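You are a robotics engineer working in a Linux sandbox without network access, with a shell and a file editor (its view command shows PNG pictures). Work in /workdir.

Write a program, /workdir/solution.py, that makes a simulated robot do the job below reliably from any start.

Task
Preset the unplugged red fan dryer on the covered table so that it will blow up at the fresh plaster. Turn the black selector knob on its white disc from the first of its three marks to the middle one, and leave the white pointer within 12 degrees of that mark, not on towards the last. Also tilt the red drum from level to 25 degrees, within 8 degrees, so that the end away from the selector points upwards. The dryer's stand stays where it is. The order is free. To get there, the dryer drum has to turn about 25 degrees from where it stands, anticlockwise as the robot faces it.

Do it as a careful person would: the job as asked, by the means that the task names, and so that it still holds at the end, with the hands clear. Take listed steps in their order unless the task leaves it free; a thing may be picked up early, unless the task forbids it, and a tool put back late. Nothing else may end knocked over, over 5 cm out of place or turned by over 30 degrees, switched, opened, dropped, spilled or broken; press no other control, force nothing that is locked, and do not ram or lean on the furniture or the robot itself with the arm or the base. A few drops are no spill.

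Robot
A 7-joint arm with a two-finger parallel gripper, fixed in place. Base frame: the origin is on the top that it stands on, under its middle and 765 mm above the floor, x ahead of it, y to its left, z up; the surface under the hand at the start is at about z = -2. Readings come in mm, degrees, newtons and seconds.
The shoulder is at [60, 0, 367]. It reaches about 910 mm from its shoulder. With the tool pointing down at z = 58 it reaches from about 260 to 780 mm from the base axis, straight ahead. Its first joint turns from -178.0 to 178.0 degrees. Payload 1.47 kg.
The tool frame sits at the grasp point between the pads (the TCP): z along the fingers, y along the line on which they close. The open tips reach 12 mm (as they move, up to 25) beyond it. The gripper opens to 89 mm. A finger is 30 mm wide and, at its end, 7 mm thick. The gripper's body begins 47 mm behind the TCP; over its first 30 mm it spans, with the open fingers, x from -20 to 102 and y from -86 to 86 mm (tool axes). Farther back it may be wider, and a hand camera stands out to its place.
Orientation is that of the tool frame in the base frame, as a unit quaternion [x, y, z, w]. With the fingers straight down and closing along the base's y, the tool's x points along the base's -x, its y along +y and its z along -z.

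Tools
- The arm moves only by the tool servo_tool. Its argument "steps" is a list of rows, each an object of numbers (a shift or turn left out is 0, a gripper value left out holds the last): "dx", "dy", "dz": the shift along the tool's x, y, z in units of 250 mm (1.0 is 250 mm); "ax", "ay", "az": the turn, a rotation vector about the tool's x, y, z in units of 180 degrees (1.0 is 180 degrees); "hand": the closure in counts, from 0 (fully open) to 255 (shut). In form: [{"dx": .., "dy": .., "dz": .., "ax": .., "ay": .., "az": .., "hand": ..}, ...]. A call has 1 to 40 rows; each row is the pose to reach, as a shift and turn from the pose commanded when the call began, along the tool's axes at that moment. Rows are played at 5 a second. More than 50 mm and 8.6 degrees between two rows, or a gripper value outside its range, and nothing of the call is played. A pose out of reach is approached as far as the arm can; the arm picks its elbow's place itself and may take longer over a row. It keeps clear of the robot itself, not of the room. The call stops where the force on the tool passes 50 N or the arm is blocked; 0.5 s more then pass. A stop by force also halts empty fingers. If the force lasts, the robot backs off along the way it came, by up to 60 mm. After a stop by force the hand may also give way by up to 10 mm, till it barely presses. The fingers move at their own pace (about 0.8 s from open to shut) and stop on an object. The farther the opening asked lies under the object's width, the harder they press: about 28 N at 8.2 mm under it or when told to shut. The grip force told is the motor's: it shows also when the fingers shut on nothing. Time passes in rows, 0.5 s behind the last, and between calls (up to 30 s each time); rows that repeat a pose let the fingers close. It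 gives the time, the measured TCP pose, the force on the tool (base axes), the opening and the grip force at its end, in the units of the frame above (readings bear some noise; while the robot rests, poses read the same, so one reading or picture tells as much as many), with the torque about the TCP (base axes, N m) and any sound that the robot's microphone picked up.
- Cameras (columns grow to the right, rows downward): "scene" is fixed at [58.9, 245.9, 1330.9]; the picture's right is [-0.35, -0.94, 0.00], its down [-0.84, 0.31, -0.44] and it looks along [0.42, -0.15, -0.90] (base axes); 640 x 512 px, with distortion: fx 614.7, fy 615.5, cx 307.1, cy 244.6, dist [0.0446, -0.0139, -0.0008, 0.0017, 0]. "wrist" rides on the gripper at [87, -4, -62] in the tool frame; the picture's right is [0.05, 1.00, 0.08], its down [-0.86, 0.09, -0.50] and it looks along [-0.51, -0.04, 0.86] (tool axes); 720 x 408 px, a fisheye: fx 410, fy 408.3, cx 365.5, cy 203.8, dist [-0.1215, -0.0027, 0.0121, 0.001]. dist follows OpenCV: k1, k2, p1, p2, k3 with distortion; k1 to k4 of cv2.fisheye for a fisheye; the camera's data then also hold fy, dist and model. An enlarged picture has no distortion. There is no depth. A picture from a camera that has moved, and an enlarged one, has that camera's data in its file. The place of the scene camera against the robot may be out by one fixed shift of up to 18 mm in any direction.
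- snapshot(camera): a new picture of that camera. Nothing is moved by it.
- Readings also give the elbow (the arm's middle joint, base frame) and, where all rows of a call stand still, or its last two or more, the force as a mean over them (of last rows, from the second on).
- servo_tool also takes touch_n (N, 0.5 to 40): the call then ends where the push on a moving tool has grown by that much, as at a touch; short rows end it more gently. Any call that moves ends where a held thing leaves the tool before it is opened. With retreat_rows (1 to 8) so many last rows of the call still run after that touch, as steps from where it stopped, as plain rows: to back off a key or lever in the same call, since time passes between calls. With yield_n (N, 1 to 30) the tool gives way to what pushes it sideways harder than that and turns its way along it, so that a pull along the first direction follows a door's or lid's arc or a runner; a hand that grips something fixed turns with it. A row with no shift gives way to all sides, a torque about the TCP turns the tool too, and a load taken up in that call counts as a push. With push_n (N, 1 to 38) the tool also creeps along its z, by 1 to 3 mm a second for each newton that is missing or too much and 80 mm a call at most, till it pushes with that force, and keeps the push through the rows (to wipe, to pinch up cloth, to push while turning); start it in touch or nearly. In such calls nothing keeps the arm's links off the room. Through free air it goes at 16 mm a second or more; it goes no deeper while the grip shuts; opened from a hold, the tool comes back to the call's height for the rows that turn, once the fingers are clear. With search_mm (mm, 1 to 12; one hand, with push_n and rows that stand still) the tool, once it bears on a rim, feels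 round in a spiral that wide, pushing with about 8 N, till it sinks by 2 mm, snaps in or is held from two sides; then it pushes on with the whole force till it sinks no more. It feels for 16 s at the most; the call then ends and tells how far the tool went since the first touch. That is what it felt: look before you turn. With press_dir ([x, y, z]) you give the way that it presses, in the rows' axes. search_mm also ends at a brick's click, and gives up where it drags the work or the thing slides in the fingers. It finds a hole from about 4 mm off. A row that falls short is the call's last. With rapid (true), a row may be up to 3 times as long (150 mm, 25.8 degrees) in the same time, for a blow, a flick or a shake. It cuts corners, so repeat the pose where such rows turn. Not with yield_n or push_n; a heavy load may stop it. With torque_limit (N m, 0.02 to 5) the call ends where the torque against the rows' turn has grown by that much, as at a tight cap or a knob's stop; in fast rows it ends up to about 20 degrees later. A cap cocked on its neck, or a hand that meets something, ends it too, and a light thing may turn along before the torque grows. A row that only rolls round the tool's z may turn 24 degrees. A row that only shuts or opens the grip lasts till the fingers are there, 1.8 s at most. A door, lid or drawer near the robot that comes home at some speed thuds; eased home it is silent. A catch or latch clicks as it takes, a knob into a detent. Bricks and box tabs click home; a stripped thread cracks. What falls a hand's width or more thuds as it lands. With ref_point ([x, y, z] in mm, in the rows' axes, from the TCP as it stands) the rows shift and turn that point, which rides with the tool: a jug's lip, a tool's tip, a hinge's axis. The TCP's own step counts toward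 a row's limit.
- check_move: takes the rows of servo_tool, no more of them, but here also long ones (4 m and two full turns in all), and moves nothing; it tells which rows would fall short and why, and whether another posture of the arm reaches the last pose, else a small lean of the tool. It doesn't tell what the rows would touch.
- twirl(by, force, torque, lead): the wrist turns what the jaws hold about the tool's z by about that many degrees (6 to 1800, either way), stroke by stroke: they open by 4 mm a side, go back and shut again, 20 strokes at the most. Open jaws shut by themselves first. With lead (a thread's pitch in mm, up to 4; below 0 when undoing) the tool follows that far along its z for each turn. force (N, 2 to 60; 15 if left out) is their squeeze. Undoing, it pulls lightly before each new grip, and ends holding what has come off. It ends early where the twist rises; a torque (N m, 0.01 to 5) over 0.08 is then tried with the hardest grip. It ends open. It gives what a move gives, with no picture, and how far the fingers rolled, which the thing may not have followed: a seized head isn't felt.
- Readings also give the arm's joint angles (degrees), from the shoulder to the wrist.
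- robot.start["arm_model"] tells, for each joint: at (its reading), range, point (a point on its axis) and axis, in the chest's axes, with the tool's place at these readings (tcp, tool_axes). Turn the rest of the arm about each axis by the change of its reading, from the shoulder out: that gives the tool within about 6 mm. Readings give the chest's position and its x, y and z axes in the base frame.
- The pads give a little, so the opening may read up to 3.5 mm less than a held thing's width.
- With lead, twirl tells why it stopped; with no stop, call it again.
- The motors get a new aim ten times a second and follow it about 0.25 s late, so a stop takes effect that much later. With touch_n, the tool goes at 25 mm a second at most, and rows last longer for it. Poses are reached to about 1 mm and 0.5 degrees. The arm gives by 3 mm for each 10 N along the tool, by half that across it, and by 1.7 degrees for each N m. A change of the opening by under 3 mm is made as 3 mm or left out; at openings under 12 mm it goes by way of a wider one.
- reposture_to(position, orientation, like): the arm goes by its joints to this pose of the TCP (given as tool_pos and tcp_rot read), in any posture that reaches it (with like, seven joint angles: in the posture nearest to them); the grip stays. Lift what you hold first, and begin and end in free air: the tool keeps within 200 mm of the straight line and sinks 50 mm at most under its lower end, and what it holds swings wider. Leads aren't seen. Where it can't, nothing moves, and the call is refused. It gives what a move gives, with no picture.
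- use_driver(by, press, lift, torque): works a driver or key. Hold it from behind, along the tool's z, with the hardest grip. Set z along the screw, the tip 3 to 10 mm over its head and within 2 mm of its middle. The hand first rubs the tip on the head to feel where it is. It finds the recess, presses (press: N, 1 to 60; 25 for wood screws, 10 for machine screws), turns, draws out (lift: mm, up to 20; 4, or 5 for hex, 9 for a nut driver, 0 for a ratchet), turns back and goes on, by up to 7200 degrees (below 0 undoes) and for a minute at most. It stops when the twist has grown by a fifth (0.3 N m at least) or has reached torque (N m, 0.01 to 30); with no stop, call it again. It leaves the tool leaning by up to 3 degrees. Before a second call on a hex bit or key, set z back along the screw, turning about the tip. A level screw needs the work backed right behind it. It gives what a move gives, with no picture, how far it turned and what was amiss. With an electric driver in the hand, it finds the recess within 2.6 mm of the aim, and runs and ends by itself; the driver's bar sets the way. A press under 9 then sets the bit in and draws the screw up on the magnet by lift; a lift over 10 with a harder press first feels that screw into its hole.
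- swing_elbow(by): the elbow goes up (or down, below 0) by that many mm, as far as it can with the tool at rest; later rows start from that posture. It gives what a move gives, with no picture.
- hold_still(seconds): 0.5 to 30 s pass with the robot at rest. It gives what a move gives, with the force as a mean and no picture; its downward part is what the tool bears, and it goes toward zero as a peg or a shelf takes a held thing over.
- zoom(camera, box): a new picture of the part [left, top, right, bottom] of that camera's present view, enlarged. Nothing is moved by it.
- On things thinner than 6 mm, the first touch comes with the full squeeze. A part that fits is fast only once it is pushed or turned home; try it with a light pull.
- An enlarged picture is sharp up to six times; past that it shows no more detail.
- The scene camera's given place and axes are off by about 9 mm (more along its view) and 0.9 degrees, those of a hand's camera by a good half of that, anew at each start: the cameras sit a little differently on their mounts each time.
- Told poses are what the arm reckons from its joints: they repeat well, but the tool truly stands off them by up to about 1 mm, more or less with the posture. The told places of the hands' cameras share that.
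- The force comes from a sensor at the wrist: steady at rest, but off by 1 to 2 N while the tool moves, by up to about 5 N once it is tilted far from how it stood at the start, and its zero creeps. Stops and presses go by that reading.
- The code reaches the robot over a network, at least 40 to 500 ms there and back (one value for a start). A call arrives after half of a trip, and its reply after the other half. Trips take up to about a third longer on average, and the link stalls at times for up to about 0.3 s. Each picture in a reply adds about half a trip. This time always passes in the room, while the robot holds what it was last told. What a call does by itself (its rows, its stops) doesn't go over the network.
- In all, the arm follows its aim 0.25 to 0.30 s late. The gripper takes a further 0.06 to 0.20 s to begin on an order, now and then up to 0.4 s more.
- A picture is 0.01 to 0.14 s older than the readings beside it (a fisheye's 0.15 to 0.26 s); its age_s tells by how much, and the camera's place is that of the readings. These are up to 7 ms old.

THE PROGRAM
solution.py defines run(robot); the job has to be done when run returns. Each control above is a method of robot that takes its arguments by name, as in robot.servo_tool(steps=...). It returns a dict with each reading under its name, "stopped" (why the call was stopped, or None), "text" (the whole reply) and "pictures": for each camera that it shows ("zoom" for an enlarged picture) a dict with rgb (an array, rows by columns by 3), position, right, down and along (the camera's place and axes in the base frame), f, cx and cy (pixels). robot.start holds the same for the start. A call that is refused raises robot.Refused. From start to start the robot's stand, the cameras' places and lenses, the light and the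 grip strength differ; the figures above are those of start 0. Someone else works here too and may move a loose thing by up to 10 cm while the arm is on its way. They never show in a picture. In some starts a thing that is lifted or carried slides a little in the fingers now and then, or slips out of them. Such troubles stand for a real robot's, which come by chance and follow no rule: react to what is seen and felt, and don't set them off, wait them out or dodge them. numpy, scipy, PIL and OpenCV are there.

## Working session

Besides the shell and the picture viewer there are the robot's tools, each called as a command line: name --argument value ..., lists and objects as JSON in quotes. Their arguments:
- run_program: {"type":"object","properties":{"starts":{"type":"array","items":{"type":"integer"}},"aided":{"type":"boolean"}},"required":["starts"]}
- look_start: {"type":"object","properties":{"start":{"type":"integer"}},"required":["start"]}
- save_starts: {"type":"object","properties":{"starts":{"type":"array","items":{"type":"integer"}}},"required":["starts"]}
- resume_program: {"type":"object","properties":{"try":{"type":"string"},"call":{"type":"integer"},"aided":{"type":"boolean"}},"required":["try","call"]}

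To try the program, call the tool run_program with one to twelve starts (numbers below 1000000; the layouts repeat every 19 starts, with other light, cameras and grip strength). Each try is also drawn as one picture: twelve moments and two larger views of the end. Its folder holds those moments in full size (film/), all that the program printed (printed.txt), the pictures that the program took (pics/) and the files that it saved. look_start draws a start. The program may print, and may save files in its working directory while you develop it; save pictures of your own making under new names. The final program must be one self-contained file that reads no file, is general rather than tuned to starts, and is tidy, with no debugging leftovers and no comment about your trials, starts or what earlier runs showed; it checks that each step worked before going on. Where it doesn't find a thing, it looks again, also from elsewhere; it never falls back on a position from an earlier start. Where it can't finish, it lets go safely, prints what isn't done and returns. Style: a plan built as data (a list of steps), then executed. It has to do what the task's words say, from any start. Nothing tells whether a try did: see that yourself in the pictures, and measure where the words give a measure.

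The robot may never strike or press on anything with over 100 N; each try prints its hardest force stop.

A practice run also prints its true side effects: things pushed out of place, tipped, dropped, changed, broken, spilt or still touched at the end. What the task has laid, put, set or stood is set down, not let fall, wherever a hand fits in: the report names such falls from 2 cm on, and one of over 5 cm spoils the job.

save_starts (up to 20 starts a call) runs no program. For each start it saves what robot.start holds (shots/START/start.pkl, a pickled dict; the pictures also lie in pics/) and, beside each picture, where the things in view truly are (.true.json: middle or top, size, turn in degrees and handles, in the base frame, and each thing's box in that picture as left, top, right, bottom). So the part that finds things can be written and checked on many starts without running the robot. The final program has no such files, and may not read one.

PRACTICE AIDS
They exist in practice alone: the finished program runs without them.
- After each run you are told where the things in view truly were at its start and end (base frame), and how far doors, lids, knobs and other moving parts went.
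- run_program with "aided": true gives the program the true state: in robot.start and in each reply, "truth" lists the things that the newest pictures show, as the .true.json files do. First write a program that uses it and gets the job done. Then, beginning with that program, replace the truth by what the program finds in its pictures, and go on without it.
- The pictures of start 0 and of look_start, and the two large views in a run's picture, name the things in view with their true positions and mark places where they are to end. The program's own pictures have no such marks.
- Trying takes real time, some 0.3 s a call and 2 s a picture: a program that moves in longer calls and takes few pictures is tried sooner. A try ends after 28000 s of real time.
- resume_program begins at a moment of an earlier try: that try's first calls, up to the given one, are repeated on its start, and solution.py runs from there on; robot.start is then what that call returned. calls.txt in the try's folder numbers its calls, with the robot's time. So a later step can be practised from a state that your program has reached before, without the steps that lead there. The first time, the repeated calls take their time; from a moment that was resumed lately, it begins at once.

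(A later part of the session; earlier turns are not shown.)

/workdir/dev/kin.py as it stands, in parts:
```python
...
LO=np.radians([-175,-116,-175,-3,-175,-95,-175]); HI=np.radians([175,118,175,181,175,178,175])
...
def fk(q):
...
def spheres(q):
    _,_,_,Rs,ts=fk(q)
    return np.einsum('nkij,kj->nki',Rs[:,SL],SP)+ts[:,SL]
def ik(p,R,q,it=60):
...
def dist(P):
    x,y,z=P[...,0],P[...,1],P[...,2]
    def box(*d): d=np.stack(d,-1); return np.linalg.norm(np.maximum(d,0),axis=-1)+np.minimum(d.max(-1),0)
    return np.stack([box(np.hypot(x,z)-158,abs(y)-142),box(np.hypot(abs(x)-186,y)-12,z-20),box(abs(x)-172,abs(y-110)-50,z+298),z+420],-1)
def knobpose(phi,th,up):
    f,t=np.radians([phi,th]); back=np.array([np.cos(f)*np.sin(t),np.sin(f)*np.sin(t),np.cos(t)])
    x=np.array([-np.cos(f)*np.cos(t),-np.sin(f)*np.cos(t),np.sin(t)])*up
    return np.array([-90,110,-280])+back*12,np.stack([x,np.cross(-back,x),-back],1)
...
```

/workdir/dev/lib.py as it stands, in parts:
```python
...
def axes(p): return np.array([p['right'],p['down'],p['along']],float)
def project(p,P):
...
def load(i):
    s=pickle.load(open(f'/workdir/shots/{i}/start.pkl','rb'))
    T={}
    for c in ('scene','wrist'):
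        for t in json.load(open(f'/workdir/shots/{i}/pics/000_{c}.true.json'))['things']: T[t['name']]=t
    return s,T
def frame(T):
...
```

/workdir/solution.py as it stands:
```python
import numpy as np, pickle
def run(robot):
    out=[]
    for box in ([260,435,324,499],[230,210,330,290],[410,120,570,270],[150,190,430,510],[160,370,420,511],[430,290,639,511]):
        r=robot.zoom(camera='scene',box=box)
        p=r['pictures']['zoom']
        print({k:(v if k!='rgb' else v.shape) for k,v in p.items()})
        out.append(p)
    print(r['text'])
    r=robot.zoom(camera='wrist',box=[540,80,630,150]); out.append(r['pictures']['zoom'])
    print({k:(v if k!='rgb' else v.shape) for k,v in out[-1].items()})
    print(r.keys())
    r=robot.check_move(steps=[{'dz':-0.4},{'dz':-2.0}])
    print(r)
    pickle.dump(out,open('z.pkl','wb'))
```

View /workdir/runs/003_start3/film.png

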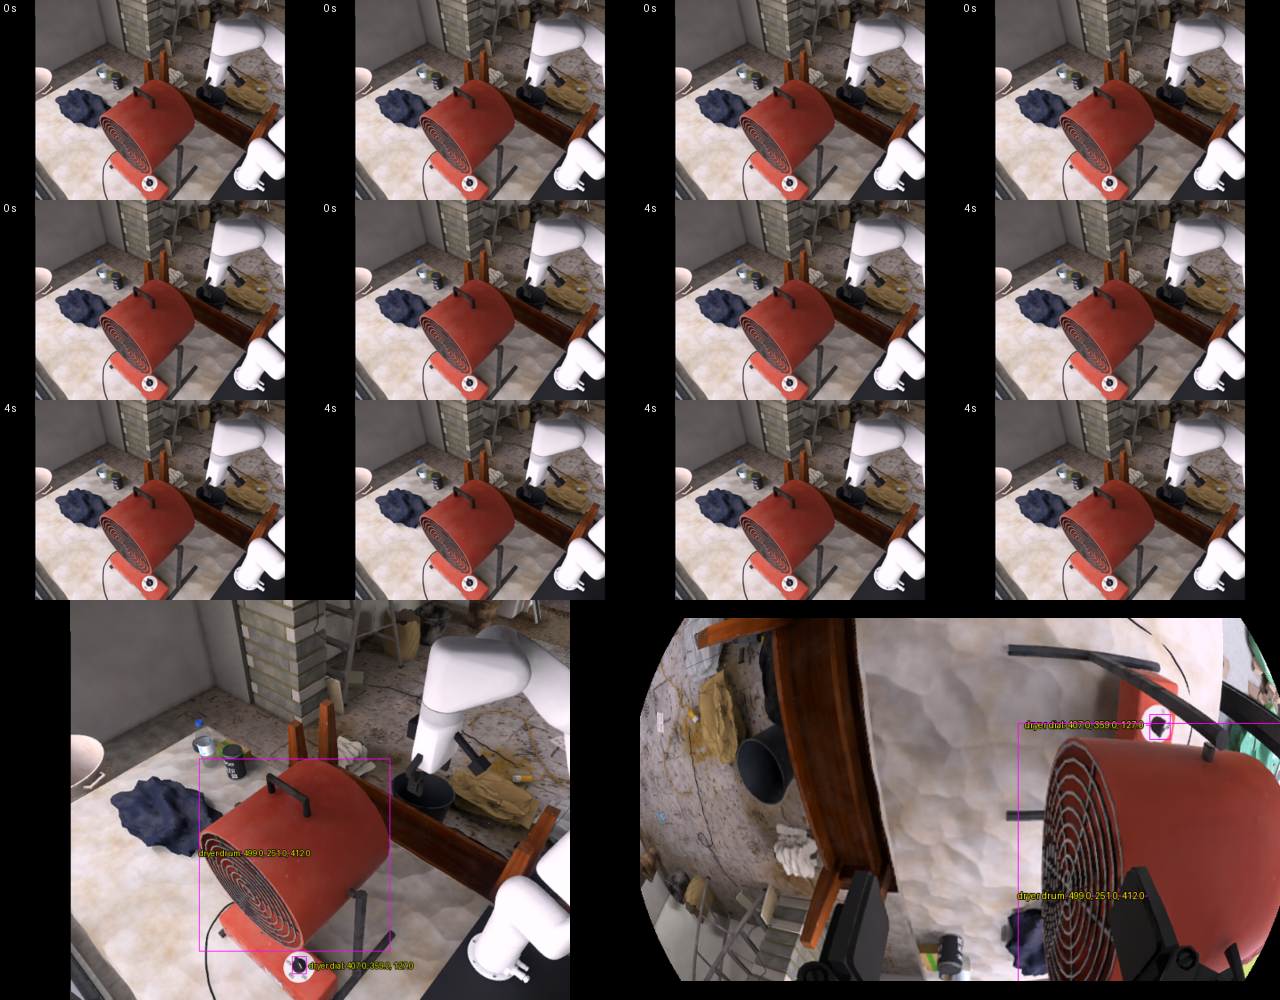

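```bash
cd /workdir/dev && cat > m3.py <<'E'
from lib import *
outs=[]
for k,c,h in ((6,'scene',-420),(6,'scene',-420-765),(1,'wrist',-420),(16,'scene',-420)):
    s,T=load(k); o,yaw,R=frame(T); p=s['pictures'][c]
    g=np.linspace(1000,-1000,500)
    Y,X=np.meshgrid(g,g)
    P=np.stack([X,Y,X*0+h],-1)@R.T+o
    uv=project(p,P).astype(np.float32)
    im=cv2.remap(p['rgb'],uv[...,0],uv[...,1],cv2.INTER_CUBIC)
    for j in range(0,500,50): cv2.line(im,(j,0),(j,499),(0,255,0),1); cv2.line(im,(0,j),(499,j),(0,255,0),1)
    outs.append(im)
b=[cv2.resize(load(k)[0]['pictures']['scene']['rgb'][262:,390:],(500,500)) for k in (4,12,16,13)]
cv2.imwrite('a.png',np.vstack([np.hstack(outs),np.hstack(b)])[...,::-1])
for k in range(19):
    s,T=load(k); o,yaw,R=frame(T); print(k,R.T@(s['pictures']['scene']['position']-o))
E
python3 m3.py
```

```text
0 [-407.17   94.96  912.9 ]
1 [-429.56 -165.6   895.2 ]
2 [-401.47    9.36  925.2 ]
3 [-460.63  389.65  770.6 ]
4 [-660.83  319.81  682.3 ]
5 [-367.64   28.94  930.1 ]
6 [-469.31  -28.47  903.3 ]
7 [-636.23  453.35  600.2 ]
8 [-407.32 -186.26  907.  ]
9 [-423.17   -8.5   944.2 ]
10 [-561.87  266.65  804.7 ]
11 [-449.76   42.3   893.3 ]
12 [-497.4  403.1  748.5]
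13 [-397.95  142.29  952.8 ]
14 [-640.33  389.74  689.7 ]
15 [-434.15   86.25  903.2 ]
16 [-402.75  506.23  713.  ]
17 [-419.94 -132.52  921.7 ]
18 [-470.7   -66.54  898.1 ]
```

View /workdir/dev/a.png

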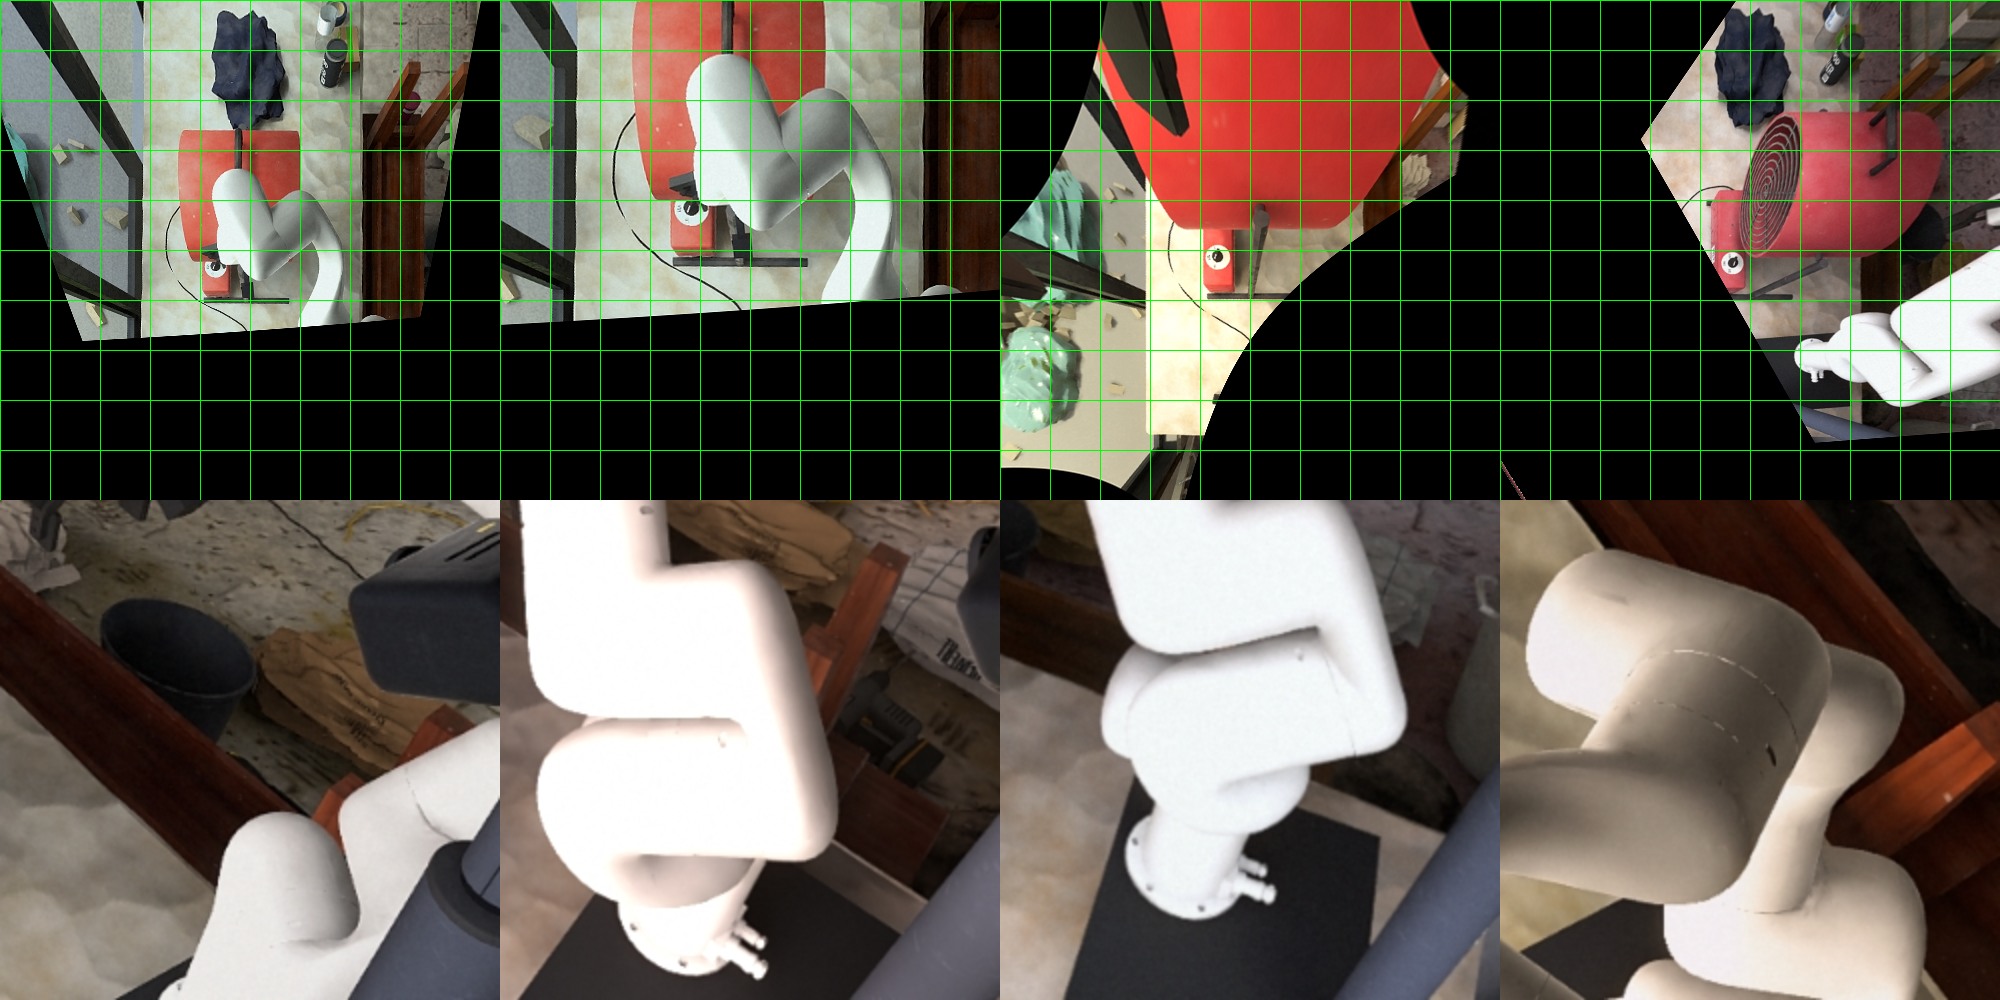

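```bash
cd /workdir/dev && cat > m4.py <<'E'
from lib import *
def ray(k,u,v):
    s,T=load(k); o,yaw,R=frame(T); p=s['pictures']['scene']
    d=np.array([(u-p['cx'])/p['f'],(v-p['cy'])/p['fy'],1])@axes(p)
    return R.T@(p['position']-o),R.T@d/np.linalg.norm(d)
for k,pts in ((4,[(577,512),(638,407)]),(12,[(577,512),(640,424)]),(16,[(542,512),(637,397),(590,512),(640,454)])):
    for u,v in pts:
        c,d=ray(k,u,v); print(k,c,d,np.degrees(np.arctan2(d[1],d[0])),[ (c+d*(y-c[1])/d[1]).round() for y in (200,100,0)])
for a,b in (((4,565,312),(12,619,312)),((4,572,352),(12,625,347))):
    c1,d1=ray(*a);c2,d2=ray(*b); t=np.linalg.lstsq(np.stack([d1,-d2],1),c2-c1,rcond=None)[0]; print(c1+t[0]*d1,c2+t[1]*d2)
for k in (4,12,16):
    s,T=load(k); o,yaw,R=frame(T); print(k,R.T@(-o),np.degrees(yaw))
E
python3 m4.py
```

```text
4 [-660.83  319.81  682.3 ] [ 0.11 -0.58 -0.81] -78.99287556313584 [array([-638.,  200.,  515.]), array([-618.,  100.,  376.]), array([-599.,    0.,  236.])]
4 [-660.83  319.81  682.3 ] [ 0.14 -0.72 -0.68] -78.80871860409087 [array([-637.,  200.,  570.]), array([-617.,  100.,  477.]), array([-598.,    0.,  383.])]
12 [-497.4  403.1  748.5] [-0.07 -0.52 -0.85] -98.14808506642065 [array([-526.,  200.,  414.]), array([-541.,  100.,  250.]), array([-555.,    0.,   85.])]
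12 [-497.4  403.1  748.5] [-0.08 -0.66 -0.75] -97.21316301694965 [array([-523.,  200.,  516.]), array([-536.,  100.,  402.]), array([-548.,    0.,  288.])]
16 [-402.75  506.23  713.  ] [-0.14 -0.5  -0.86] -105.44845121399543 [array([-487.,  200.,  187.]), array([-515.,  100.,   15.]), array([-543.,    0., -157.])]
16 [-402.75  506.23  713.  ] [-0.21 -0.68 -0.7 ] -107.18179054787245 [array([-497.,  200.,  394.]), array([-528.,  100.,  290.]), array([-559.,    0.,  186.])]
16 [-402.75  506.23  713.  ] [-0.2  -0.52 -0.83] -110.99607181733533 [array([-520.,  200.,  226.]), array([-559.,  100.,   66.]), array([-597.,   -0.,  -93.])]
16 [-402.75  506.23  713.  ] [-0.24 -0.61 -0.76] -111.27794625063862 [array([-522.,  200.,  334.]), array([-561.,  100.,  211.]), array([-600.,    0.,   87.])]
[-482.47 -101.82  337.51] [-481.18  -90.91  324.84]
[-504.7   -99.36  300.06] [-503.68  -86.99  286.91]
4 [-519.14 -253.61 -417.  ] 6.883791547349708
12 [-470.86 -198.83 -415.  ] -2.1533172621180574
16 [-484.34 -190.32 -413.  ] -4.584087295583625
```

```bash
cd /workdir && (sed -n '1,2p' dev/lib.py; sed -n '2,/^def knobpose/p' dev/kin.py | sed '$d'; cat <<'E'
def go(robot,q):
    P,R,*_=fk(np.radians(q))
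    try:
        r=robot.reposture_to(position=P[0].tolist(),orientation=Rot.from_matrix(R[0]).as_quat().tolist(),like=list(map(float,q)))
        print('asked',q); print(r['text'])
    except robot.Refused as e: print('refused',q,e)
def run(robot):
    go(robot,[20,-35,-22,90,-14,120,-149])
    go(robot,[-40,0,0,80,0,165,-170]); robot.snapshot(camera='wrist'); robot.snapshot(camera='scene')
    go(robot,[-40,0,0,70,60,130,-170]); robot.snapshot(camera='wrist')
    go(robot,[-40,0,0,70,90,150,-90]); robot.snapshot(camera='wrist')
    go(robot,[-90,0,0,70,-90,150,-90]); robot.snapshot(camera='wrist'); robot.snapshot(camera='scene')
E
) > solution.py; python3 -c "import solution"
```

```text
(no output)
```

run_program --starts '[4]' --aided true

```text
start 4: the program ran to its end; ended at 12 s after 11 calls; force stops 0; side effects: none; picture: runs/004_start4/film.png
truly, at the start (base frame, mm): dryer dial middle [383.0, 412.0, 132.0], turned to 0.0 degrees (shut 0.0, open 140.0); dryer drum middle [485.0, 314.0, 417.0], turned to 0.0 degrees (shut 0.0, open 40.0)
truly, at the end (base frame, mm): dryer dial middle [383.0, 412.0, 132.0], turned to 0.0 degrees (shut 0.0, open 140.0); dryer drum middle [485.0, 314.0, 417.0], turned to 0.0 degrees (shut 0.0, open 40.0)
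truly, parts that move: dryer dial turns from 0 (shut) to 140 (open) degrees: 0 at the start, 0 to 0 on the way, 0 at the end; dryer drum turns from 0 (shut) to 40 (open) degrees: 0 at the start, 0 to 0 on the way, 0 at the end
asked [20, -35, -22, 90, -14, 120, -149]
time: 1.6
tool_pos: [277.5, -115.6, 636.8]
tcp_rot: [0.318, 0.948, 0.009, 0.017]
ft_force: [0.3, 0.0, -0.1]
wrist_torque: [-0.01, 0.04, 0.0]
gripper_width: 88.8
grasp_force: 0.0
joint angles: [20.7, -35.1, -22.3, 89.9, -14.2, 120.2, -148.5]
elbow: [-54.1, -63.9, 634.9]
chest position: [-0.0, 0.0, 367.2]
chest axes: [[1.0, 0.0, 0.0], [0.0, 1.0, 0.0], [0.0, 0.0, 1.0]]
refused [-40, 0, 0, 80, 0, 165, -170] it found no way there; nothing moved
asked [-40, 0, 0, 70, 60, 130, -170]
time: 4.2
tool_pos: [418.2, -31.7, 703.6]
tcp_rot: [0.134, 0.879, 0.456, -0.033]
ft_force: [0.5, 1.1, 0.6]
wrist_torque: [-0.17, 0.05, 0.05]
gripper_width: 88.8
grasp_force: 0.0
joint angles: [-32.5, 0.2, -7.5, 69.7, 59.9, 130.1, -170.0]
elbow: [101.0, -34.0, 660.0]
chest position: [-0.0, 0.0, 367.2]
chest axes: [[1.0, 0.0, 0.0], [0.0, 1.0, 0.0], [0.0, 0.0, 1.0]]
asked [-40, 0, 0, 70, 90, 150, -90]
time: 6.8
tool_pos: [321.3, 27.8, 790.3]
tcp_rot: [0.411, 0.694, 0.388, -0.446]
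ft_force: [0.6, 1.0, 0.2]
wrist_torque: [-0.06, 0.02, 0.12]
gripper_width: 88.8
grasp_force: 0.1
joint angles: [-31.9, -0.1, -8.2, 69.8, 89.9, 149.9, -90.1]
elbow: [99.8, -34.0, 660.1]
chest position: [-0.0, 0.0, 367.2]
chest axes: [[1.0, 0.0, 0.0], [0.0, 1.0, 0.0], [0.0, 0.0, 1.0]]
asked [-90, 0, 0, 70, -90, 150, -90]
time: 11.2
tool_pos: [-129.4, -182.6, 789.7]
tcp_rot: [0.664, -0.456, -0.542, -0.241]
ft_force: [0.0, 1.3, -0.1]
wrist_torque: [-0.05, 0.01, 0.1]
gripper_width: 88.8
grasp_force: 0.2
joint angles: [-71.9, -0.1, -18.0, 70.1, -90.0, 150.0, -89.7]
elbow: [60.1, -52.0, 660.0]
chest position: [-0.0, 0.0, 367.2]
chest axes: [[1.0, 0.0, 0.0], [0.0, 1.0, 0.0], [0.0, 0.0, 1.0]]
```

```bash
cd /workdir && cat > dev/mont.py <<'E'
import sys,cv2,numpy as np
cols=int(sys.argv[1]); W=int(sys.argv[2]); fs=sys.argv[3:]
ims=[cv2.imread(f) for f in fs]
ims=[cv2.resize(i,(W,round(i.shape[0]*W/i.shape[1])),interpolation=cv2.INTER_AREA) for i in ims]
H=max(i.shape[0] for i in ims)
ims=[np.vstack([i,np.zeros((H-i.shape[0],W,3),np.uint8)]) for i in ims]
for i,f in zip(ims,fs): cv2.putText(i,f.replace('runs/','').replace('pics/','')[-30:-4],(4,14),0,.45,(0,255,255),1)
while len(ims)%cols: ims.append(ims[0]*0)
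cv2.imwrite('/workdir/dev/a.png',np.vstack([np.hstack(ims[k:k+cols]) for k in range(0,len(ims),cols)]))
E
python3 dev/mont.py 3 560 runs/004_start4/pics/00[1-9]*.png
```

```text
(no output)
```

View /workdir/dev/a.png

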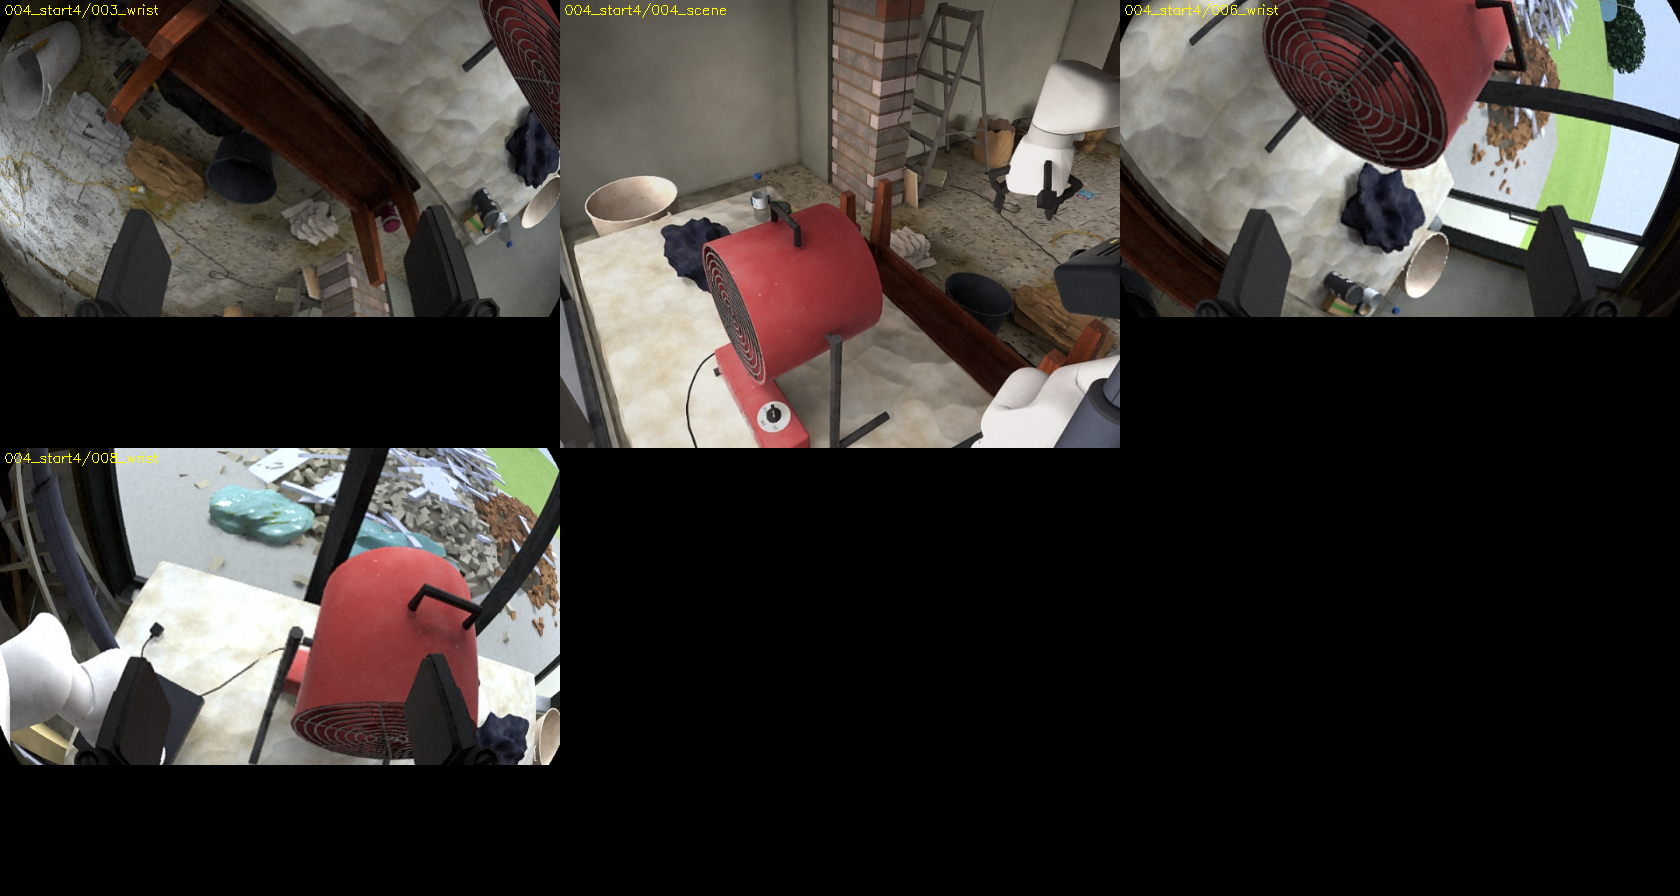

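```bash
cd /workdir && ls runs/004_start4/pics; python3 dev/mont.py 2 720 runs/004_start4/pics/01*.png
```

```text
000_scene.json
000_scene.png
000_wrist.json
000_wrist.png
003_wrist.json
003_wrist.png
004_scene.json
004_scene.png
006_wrist.json
006_wrist.png
008_wrist.json
008_wrist.png
011_wrist.json
011_wrist.png
012_scene.json
012_scene.png
```

View /workdir/dev/a.png

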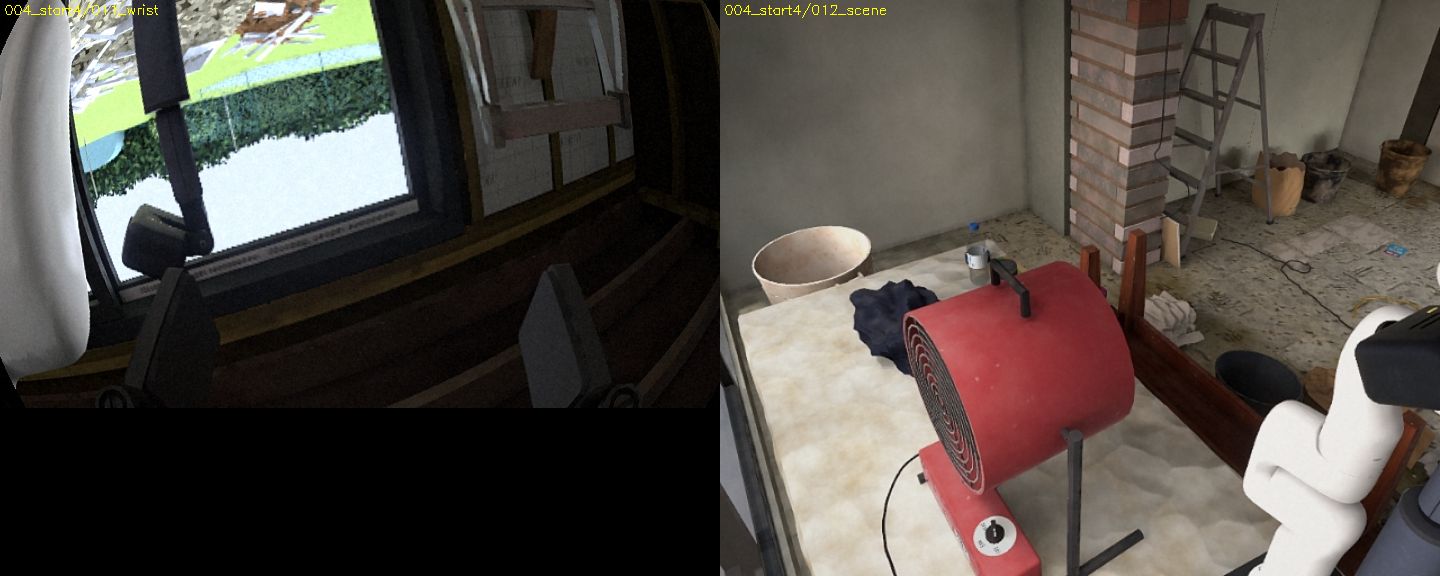

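```bash
cd /workdir/dev && cat >> lib.py <<'E'
def loadpic(f):
    p=json.load(open(f[:-4]+'.json')); p={k:(np.array(v,float) if isinstance(v,list) else v) for k,v in p.items()}
    p['rgb']=cv2.imread(f)[...,::-1].copy(); return p
def unproject(p,uv):
    uv=np.asarray(uv,float).reshape(-1,1,2); K=np.array([[p['f'],0,p['cx']],[0,p.get('fy',p['f']),p['cy']],[0,0,1]])
    if p.get('model')=='fisheye': x=cv2.fisheye.undistortPoints(uv,K,np.array(p['dist']))
    else: x=cv2.undistortPoints(uv,K,p.get('dist'))
    d=np.c_[x.reshape(-1,2),np.ones(len(x))]@axes(p); return d/np.linalg.norm(d,axis=1,keepdims=True)
def tri(obs):
    A=np.zeros((3,3));b=np.zeros(3);L=[]
    for p,uv in obs:
        d=unproject(p,uv)[0]; M=np.eye(3)-np.outer(d,d); A+=M; b+=M@p['position']; L.append((M,p['position']))
    x=np.linalg.solve(A,b); return x,[round(float(np.linalg.norm(M@(x-c))),1) for M,c in L]
E
python3 - <<'E'
from lib import *
D='/workdir/runs/004_start4/pics/'
a=loadpic(D+'011_wrist.png'); b=loadpic(D+'012_scene.png'); c=loadpic(D+'008_wrist.png')
print('collar',tri([(a,(165,105)),(b,(640,455)),(c,(53,40))]))
print('head',tri([(a,(140,207)),(b,(572,350))]))
E
```

```text
collar (array([-106.24,  174.52,  708.7 ]), [11.4, 13.1, 15.3])
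head (array([-38.8 , 235.32, 805.15]), [10.6, 10.6])
```

```bash
cd /workdir/dev && cat > k2.py <<'E'
from kin import *
def kp(phi,th=48,s=0):
    p,R=knobpose(phi,th,-1); f=np.radians(phi)
    return np.array([-90+8.5*np.cos(f),110+8.5*np.sin(f),-297+38])+s*np.array([np.cos(f)*.9,np.sin(f)*.9,.4]),R
rng=np.random.default_rng(0)
for k in (0,4,6,9,17,13,7):
    s,T=load(k); o,yaw,Rd=frame(T); print('start',k,s['joint angles'])
    path=[kp(160,s=x) for x in (80,40)]+[kp(f) for f in range(160,84,-5)]+[kp(90,s=x) for x in (20,40)]
    q=rng.uniform(LO,HI,(400,7)); good=np.ones(400,bool); Q=[]
    for n,(p,R) in enumerate(path):
        q,ok=ik(o+Rd@p,Rd@R,q,60 if n==0 else 10); good&=ok; Q.append(q)
    Q=np.array(Q)[:,good]
    d=np.array([(dist((spheres(q)-o)@Rd).min(-1)-SR) for q in Q]); da=d[:,:,SL<6].min((0,2)); dh=d[:,:,SL==6].min((0,2))
    m=np.degrees(np.minimum(Q-LO,HI-Q).min((0,2)))
    for i in np.argsort(-np.minimum(da,2*m))[:4]:
        print('  ',da[i].round(),dh[i].round(),m[i].round(),np.degrees(Q[0,i]).round(),np.degrees(Q[-4,i]).round())
E
python3 k2.py
```

```text
start 0 [89.2, -53.6, -32.5, 96.4, -33.0, 127.4, -133.0]
   49.0 11.0 28.0 [ -13.  -82.   99.  148.   53.   45. -121.] [-66. -87.  97. 101.  41.  95. -76.]
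   49.0 11.0 32.0 [ -14.  -77.   99.  149.   48.   42. -118.] [-66. -84.  99. 101.  39.  93. -74.]
   49.0 11.0 32.0 [ -14.  -74.   99.  149.   44.   39. -115.] [-66. -81. 100. 102.  37.  91. -73.]
   49.0 11.0 30.0 [ -16.  -63.   99.  151.   29.   33. -104.] [-68. -74. 106. 102.  30.  87. -68.]
start 4 [55.4, -35.7, -22.9, 99.7, -14.4, 113.1, -149.2]
   32.0 11.0 22.0 [ -28.  -91.   96.  123.   55.   53. -123.] [-83. -89.  95.  58.  45. 111. -64.]
   32.0 11.0 23.0 [ 152.   86.  -82.  124.   50.   49. -120.] [ 97.  87. -82.  58.  42. 109. -63.]
   32.0 11.0 26.0 [ -28.  -85.   98.  124.   49.   49. -119.] [-83. -87.  98.  58.  41. 109. -63.]
   31.0 11.0 28.0 [ -29.  -82.   99.  124.   46.   47. -118.] [-84. -86. 100.  58.  40. 108. -62.]
start 6 [60.5, -36.7, -24.5, 99.7, -15.6, 113.7, -145.9]
   49.0 11.0 26.0 [ -31.  -68.  102.  155.   51.   24. -128.] [-80. -83. 100. 104.  37.  85. -80.]
   49.0 11.0 26.0 [ -31.  -70.  102.  155.   54.   26. -130.] [-80. -85.  99. 104.  39.  85. -81.]
   49.0 11.0 24.0 [ -32.  -61.  101.  157.   37.   19. -118.] [-81. -77. 103. 105.  32.  81. -76.]
   49.0 11.0 24.0 [ -32.  -60.  101.  157.   37.   19. -118.] [-81. -77. 104. 105.  32.  81. -76.]
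start 9 [-95.6, -49.5, 32.6, 97.4, 29.4, 123.6, 124.3]
   25.0 11.0 15.0 [ 159.  101.  -89.  117.   58.   69. -117.] [104.  92. -89.  60.  51. 116. -61.]
   25.0 11.0 14.0 [ -21. -101.   91.  117.   58.   69. -117.] [-76. -92.  91.  60.  51. 116. -61.]
   25.0 11.0 19.0 [ -21.  -95.   93.  118.   54.   65. -115.] [-76. -90.  94.  61.  48. 115. -59.]
   24.0 11.0 23.0 [ -22.  -91.   95.  119.   49.   61. -112.] [-76. -88.  97.  61.  45. 114. -58.]
start 17 [77.4, -46.7, -32.1, 97.9, -26.9, 121.1, -140.6]
   35.0 11.0 23.0 [ 143.   92.  -84.  124.   57.   53. -123.] [ 88.  90. -85.  61.  45. 109. -65.]
   33.0 11.0 33.0 [ 141.   78.  -79.  126.   41.   43. -114.] [ 87.  85. -77.  62.  37. 106. -62.]
   33.0 11.0 31.0 [ -39.  -77.  102.  126.   41.   43. -114.] [-93. -84. 103.  62.  37. 106. -62.]
   33.0 11.0 34.0 [ 140.   75.  -78.  126.   38.   41. -112.] [ 87.  84. -75.  62.  36. 105. -61.]
start 13 [57.4, -38.1, -26.4, 99.5, -17.5, 114.5, -151.3]
   49.0 11.0 29.0 [  71.   59.  -79.  152.   25.   26. -103.] [ 21.  73. -72. 101.  28.  84. -68.]
   49.0 11.0 30.0 [  72.   62.  -79.  151.   31.   27. -108.] [ 22.  75. -74. 100.  31.  86. -70.]
   49.0 11.0 30.0 [  73.   66.  -78.  151.   38.   29. -113.] [ 22.  79. -76. 100.  34.  87. -72.]
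   49.0 11.0 32.0 [  74.   76.  -78.  149.   52.   36. -122.] [ 24.  85. -81.  99.  39.  91. -76.]
start 7 [-81.7, -44.2, 31.2, 98.4, 24.4, 119.0, 134.2]
   41.0 11.0 21.0 [ -76.  -92.   96.  128.   56.   56. -122.] [-129.  -90.   94.   72.   45.  108.  -68.]
   41.0 11.0 23.0 [ 104.   92.  -84.  128.   56.   56. -121.] [ 51.  90. -86.  72.  45. 108. -68.]
   39.0 11.0 30.0 [ 103.   83.  -82.  129.   47.   49. -116.] [ 51.  86. -81.  72.  41. 105. -65.]
   39.0 11.0 29.0 [ -77.  -82.   99.  129.   46.   49. -116.] [-129.  -86.   99.   73.   40.  105.  -65.]
```

```bash
cd /workdir && python3 - <<'E'
s=open('solution.py').read()
s=s[:s.index('def run(robot)')]+'''def run(robot):
    robot.servo_tool(steps=[{'dz':-0.15*k,'dx':0.05*k} for k in (1,2,3,4)])
    for q in ([-70,0,0,60,-50,140,-130],[-70,0,0,60,-70,150,-100],[-130,0,0,60,-70,120,-110],[-130,0,0,60,-50,120,-130],[40,0,0,55,60,130,120],[40,0,0,55,40,130,140]):
        go(robot,q); robot.snapshot(camera='wrist')
'''
s=s.replace("print('asked',q); print(r['text'])","print(q,r['joint angles'],r['stopped'],r['time'])")
open('solution.py','w').write(s)
E
```

```text
(no output)
```

run_program --starts '[9,13]' --aided true

```text
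start 9: the program ran to its end; ended at 23 s after 13 calls; force stops 0; side effects: none; picture: runs/005_start9/film.png
truly, at the start (base frame, mm): dryer dial middle [312.0, 430.0, 126.0], turned to 0.0 degrees (shut 0.0, open 140.0); dryer drum middle [412.0, 328.0, 411.0], turned to 0.0 degrees (shut 0.0, open 40.0); dryer fan middle [411.0, 338.0, 411.0], turned to 0.0 degrees (shut 0.0, open 360.0)
truly, at the end (base frame, mm): dryer dial middle [312.0, 430.0, 126.0], turned to 0.0 degrees (shut 0.0, open 140.0); dryer drum middle [412.0, 328.0, 411.0], turned to 0.0 degrees (shut 0.0, open 40.0)
truly, parts that move: dryer dial turns from 0 (shut) to 140 (open) degrees: 0 at the start, 0 to 0 on the way, 0 at the end; dryer drum turns from 0 (shut) to 40 (open) degrees: 0 at the start, 0 to 0 on the way, 0 at the end; dryer fan turns from 0 (shut) to 360 (open) degrees: 0 at the start, 0 to 0 on the way, 0 at the end
[-70, 0, 0, 60, -50, 140, -130] [-75.5, -0.1, 5.5, 60.1, -49.8, 139.9, -130.0] None 7.8
[-70, 0, 0, 60, -70, 150, -100] [-74.4, -0.1, 4.3, 60.1, -69.8, 150.0, -99.7] None 9.8
[-130, 0, 0, 60, -70, 120, -110] [-101.1, 0.0, -29.1, 60.0, -69.9, 120.0, -110.1] None 12.4
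[-130, 0, 0, 60, -50, 120, -130] [-100.1, 0.1, -29.8, 59.9, -50.1, 120.1, -129.9] None 14.3
refused [40, 0, 0, 55, 60, 130, 120] it found no way there; nothing moved
[40, 0, 0, 55, 40, 130, 140] [35.4, 0.0, 4.9, 54.8, 39.7, 130.0, 140.1] None 22.5

start 13: the program ran to its end; ended at 15 s after 13 calls; force stops 0; side effects: none; picture: runs/005_start13/film.png
truly, at the start (base frame, mm): dryer dial middle [338.0, -325.0, 125.0], turned to 0.0 degrees (shut 0.0, open 140.0); dryer drum middle [236.0, -424.0, 411.0], turned to 0.0 degrees (shut 0.0, open 40.0)
truly, at the end (base frame, mm): dryer dial middle [338.0, -325.0, 125.0], turned to 0.0 degrees (shut 0.0, open 140.0); dryer drum middle [236.0, -424.0, 411.0], turned to 0.0 degrees (shut 0.0, open 40.0)
truly, parts that move: dryer dial turns from 0 (shut) to 140 (open) degrees: 0 at the start, 0 to 0 on the way, 0 at the end; dryer drum turns from 0 (shut) to 40 (open) degrees: 0 at the start, 0 to 0 on the way, 0 at the end
[-70, 0, 0, 60, -50, 140, -130] [-57.3, -0.1, -12.8, 60.1, -49.8, 139.9, -130.2] None 5.1
[-70, 0, 0, 60, -70, 150, -100] [-56.6, 0.2, -13.5, 59.8, -70.1, 150.1, -100.2] None 7.2
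[-130, 0, 0, 60, -70, 120, -110] [-85.0, 0.4, -45.6, 59.4, -69.4, 119.9, -110.4] None 10.2
[-130, 0, 0, 60, -50, 120, -130] [-84.2, -0.1, -45.8, 60.1, -50.0, 120.0, -129.7] None 12.6
refused [40, 0, 0, 55, 60, 130, 120] it found no way there; nothing moved
refused [40, 0, 0, 55, 40, 130, 140] it found no way there; nothing moved
```

```bash
cd /workdir && ls runs/005_start9/pics/*.png; python3 dev/mont.py 3 560 $(ls runs/005_start9/pics/*wrist.png | tail -6) $(ls runs/005_start13/pics/*wrist.png | tail -6 | head -3)
```

```text
runs/005_start9/pics/000_scene.png
runs/005_start9/pics/000_wrist.png
runs/005_start9/pics/004_wrist.png
runs/005_start9/pics/006_wrist.png
runs/005_start9/pics/008_wrist.png
runs/005_start9/pics/011_wrist.png
runs/005_start9/pics/013_wrist.png
runs/005_start9/pics/016_wrist.png
```

View /workdir/dev/a.png

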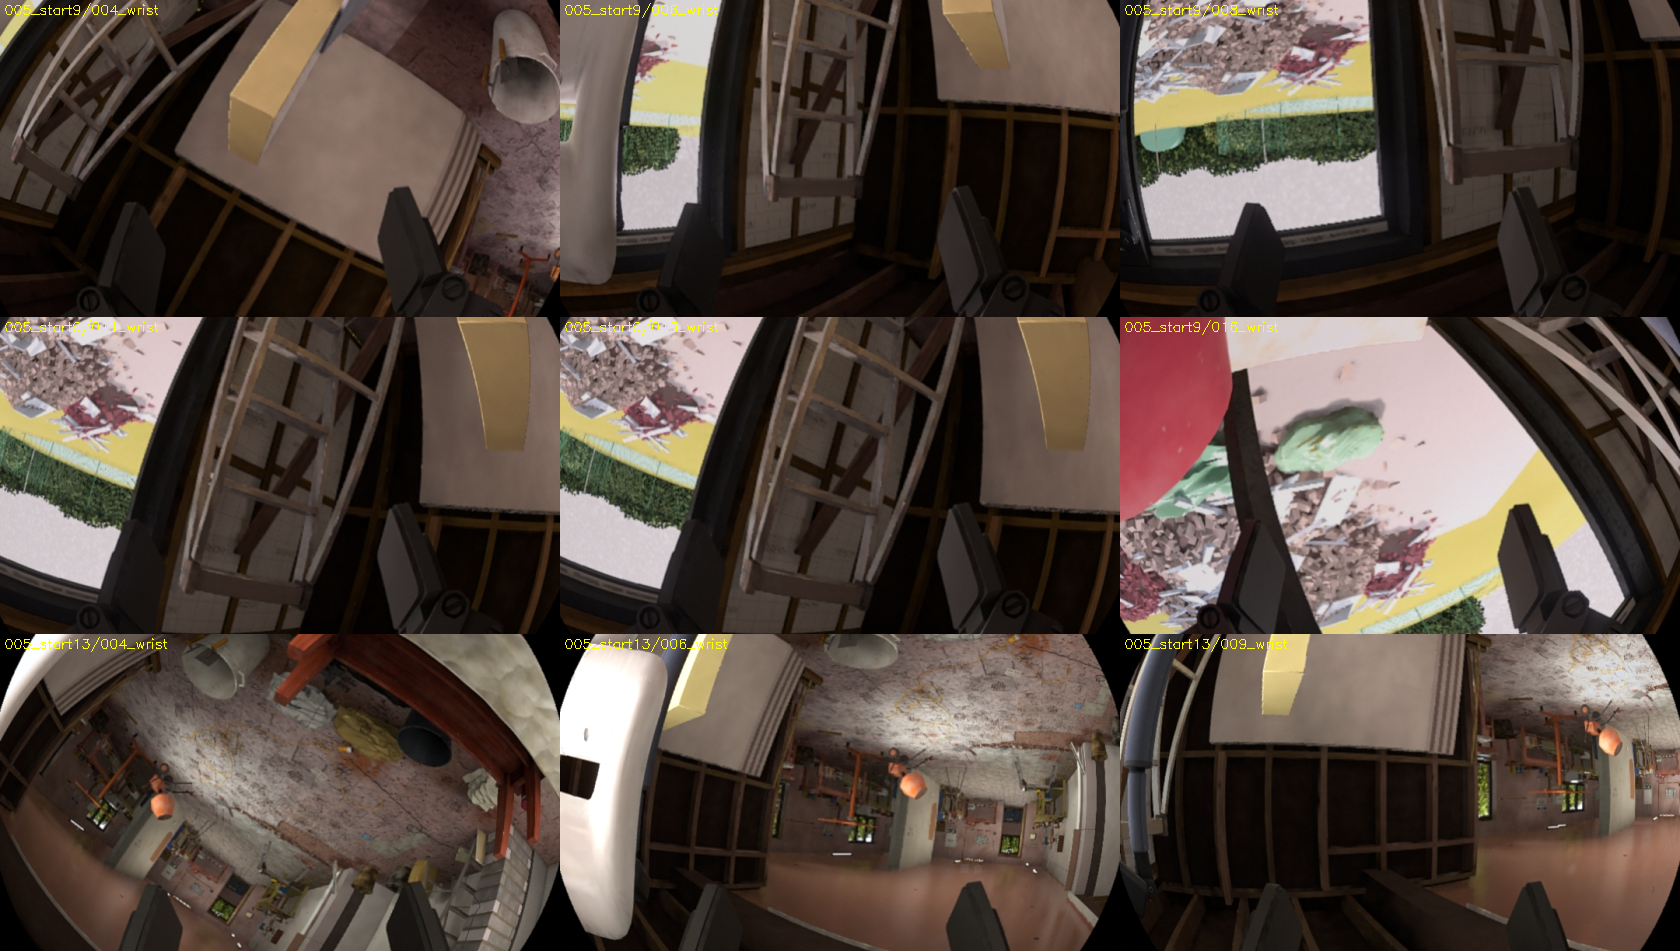

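```bash
cd /workdir && python3 - <<'E'
s=open('solution.py').read()
s=s[:s.index('def run(robot)')]+'''def lookat(cam,tgt,up):
    d=np.subtract(tgt,cam); d=d/np.linalg.norm(d)
    y=np.cross([0,0,up],d); y/=np.linalg.norm(y)
    z=Rot.from_rotvec(y*np.radians(27)).apply(d); R=np.stack([np.cross(y,z),y,z],1)
    return np.array(cam)-R@[87,0,-62],R
def run(robot):
    r=robot.servo_tool(steps=[{'dz':-0.15*k,'dx':0.05*k} for k in (1,2,3,4)])
    q0=np.radians(r['joint angles']); rng=np.random.default_rng(0)
    for cam in ((330,300,800),(150,480,800),(330,-150,850),(-100,-300,800)):
        p,R=lookat(cam,(-100,170,680),-1)
        q,ok=ik(p,R,rng.uniform(LO,HI,(200,7))); q=q[ok]
        S=spheres(q); far=np.hypot(S[...,0]-60,S[...,1])>200
        good=(np.where(far,S[...,2]-SR,1e3).min(1)>560)&((np.hypot(S[...,0]+100,S[...,1]-180)-SR).min(1)>90)
        if not good.any(): print('none',cam); continue
        q=q[good]; q0=q[np.argmin(np.linalg.norm(q-q0,axis=1))]
        go(robot,np.degrees(q0).round(1)); robot.snapshot(camera='wrist')
'''
open('solution.py','w').write(s)
E
```

```text
(no output)
```

run_program --starts '[17,13]' --aided true

```text
start 17: the program ran to its end; ended at 3 s after 5 calls; force stops 0; side effects: none; picture: runs/006_start17/film.png
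truly, at the start (base frame, mm): dryer dial middle [452.0, 338.0, 127.0], turned to 0.0 degrees (shut 0.0, open 140.0); dryer drum middle [534.0, 221.0, 412.0], turned to 0.0 degrees (shut 0.0, open 40.0); dryer fan middle [534.0, 231.0, 412.0], turned to -0.0 degrees (shut 0.0, open 360.0)
truly, at the end (base frame, mm): dryer dial middle [452.0, 338.0, 127.0], turned to 0.0 degrees (shut 0.0, open 140.0); dryer drum middle [534.0, 221.0, 412.0], turned to 0.0 degrees (shut 0.0, open 40.0)
truly, parts that move: dryer dial turns from 0 (shut) to 140 (open) degrees: 0 at the start, 0 to 0 on the way, 0 at the end; dryer drum turns from 0 (shut) to 40 (open) degrees: 0 at the start, 0 to 0 on the way, 0 at the end; dryer fan turns from 0 (shut) to 360 (open) degrees: -0 at the start, -0 to -0 on the way, -0 at the end
none (330, 300, 800)
none (150, 480, 800)
refused [ 102.1  -18.9 -129.4   80.9  112.4  169.4  -54. ] it found no way there; nothing moved
refused [  75.1  -12.5 -175.    87.7 -106.5  170.1   76.5] it found no way there; nothing moved

start 13: the program ran to its end; ended at 4 s after 5 calls; force stops 0; side effects: none; picture: runs/006_start13/film.png
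truly, at the start (base frame, mm): dryer dial middle [338.0, -325.0, 125.0], turned to 0.0 degrees (shut 0.0, open 140.0); dryer drum middle [236.0, -424.0, 411.0], turned to 0.0 degrees (shut 0.0, open 40.0)
truly, at the end (base frame, mm): dryer dial middle [338.0, -325.0, 125.0], turned to 0.0 degrees (shut 0.0, open 140.0); dryer drum middle [236.0, -424.0, 411.0], turned to 0.0 degrees (shut 0.0, open 40.0)
truly, parts that move: dryer dial turns from 0 (shut) to 140 (open) degrees: 0 at the start, 0 to 0 on the way, 0 at the end; dryer drum turns from 0 (shut) to 40 (open) degrees: 0 at the start, 0 to 0 on the way, 0 at the end
none (330, 300, 800)
none (150, 480, 800)
refused [ 102.1  -18.9 -129.4   80.9  112.4  169.4  -54. ] it found no way there; nothing moved
refused [  75.1  -12.5 -175.    87.7 -106.5  170.1   76.5] it found no way there; nothing moved
```

```bash
cd /workdir && python3 - <<'E'
s=open('solution.py').read()
s=s[:s.index('def lookat')]+'''def run(robot):
    r=robot.servo_tool(steps=[{'dz':-0.15*k,'dx':0.05*k} for k in (1,2,3,4)])
    q0=np.radians(r['joint angles']); rng=np.random.default_rng(0)
    q=rng.uniform(LO*.9,HI*.9,(60000,7)); q[:,5]=rng.uniform(-1.4,2.2,len(q)); q[:,1]*=.6
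    P,R,*_=fk(q); C=P+R@[87,0,-62]; d=np.array([-100,170,680])-C; D=np.linalg.norm(d,axis=1)
    ok=((R@[-.55,0,.83]*d).sum(1)/D>.95)&(D>330); q=q[ok]; C=C[ok]
    S=spheres(q); far=np.hypot(S[...,0]-60,S[...,1])>220
    ok=(np.where(far,S[...,2]-SR,1e3).min(1)>640)&((np.hypot(S[...,0]+100,S[...,1]-180)-SR).min(1)>60)
    q=q[ok]; C=C[ok]; print(len(q))
    for cam in ((330,-150,850),(-50,-300,800),(330,300,800),(150,480,800)):
        i=np.argmin(np.linalg.norm(C-cam,axis=1)+40*np.linalg.norm(q-q0,axis=1)); q0=q[i]; print(C[i])
        go(robot,np.degrees(q0).round(1)); robot.snapshot(camera='wrist')
'''
open('solution.py','w').write(s)
E
```

```text
(no output)
```

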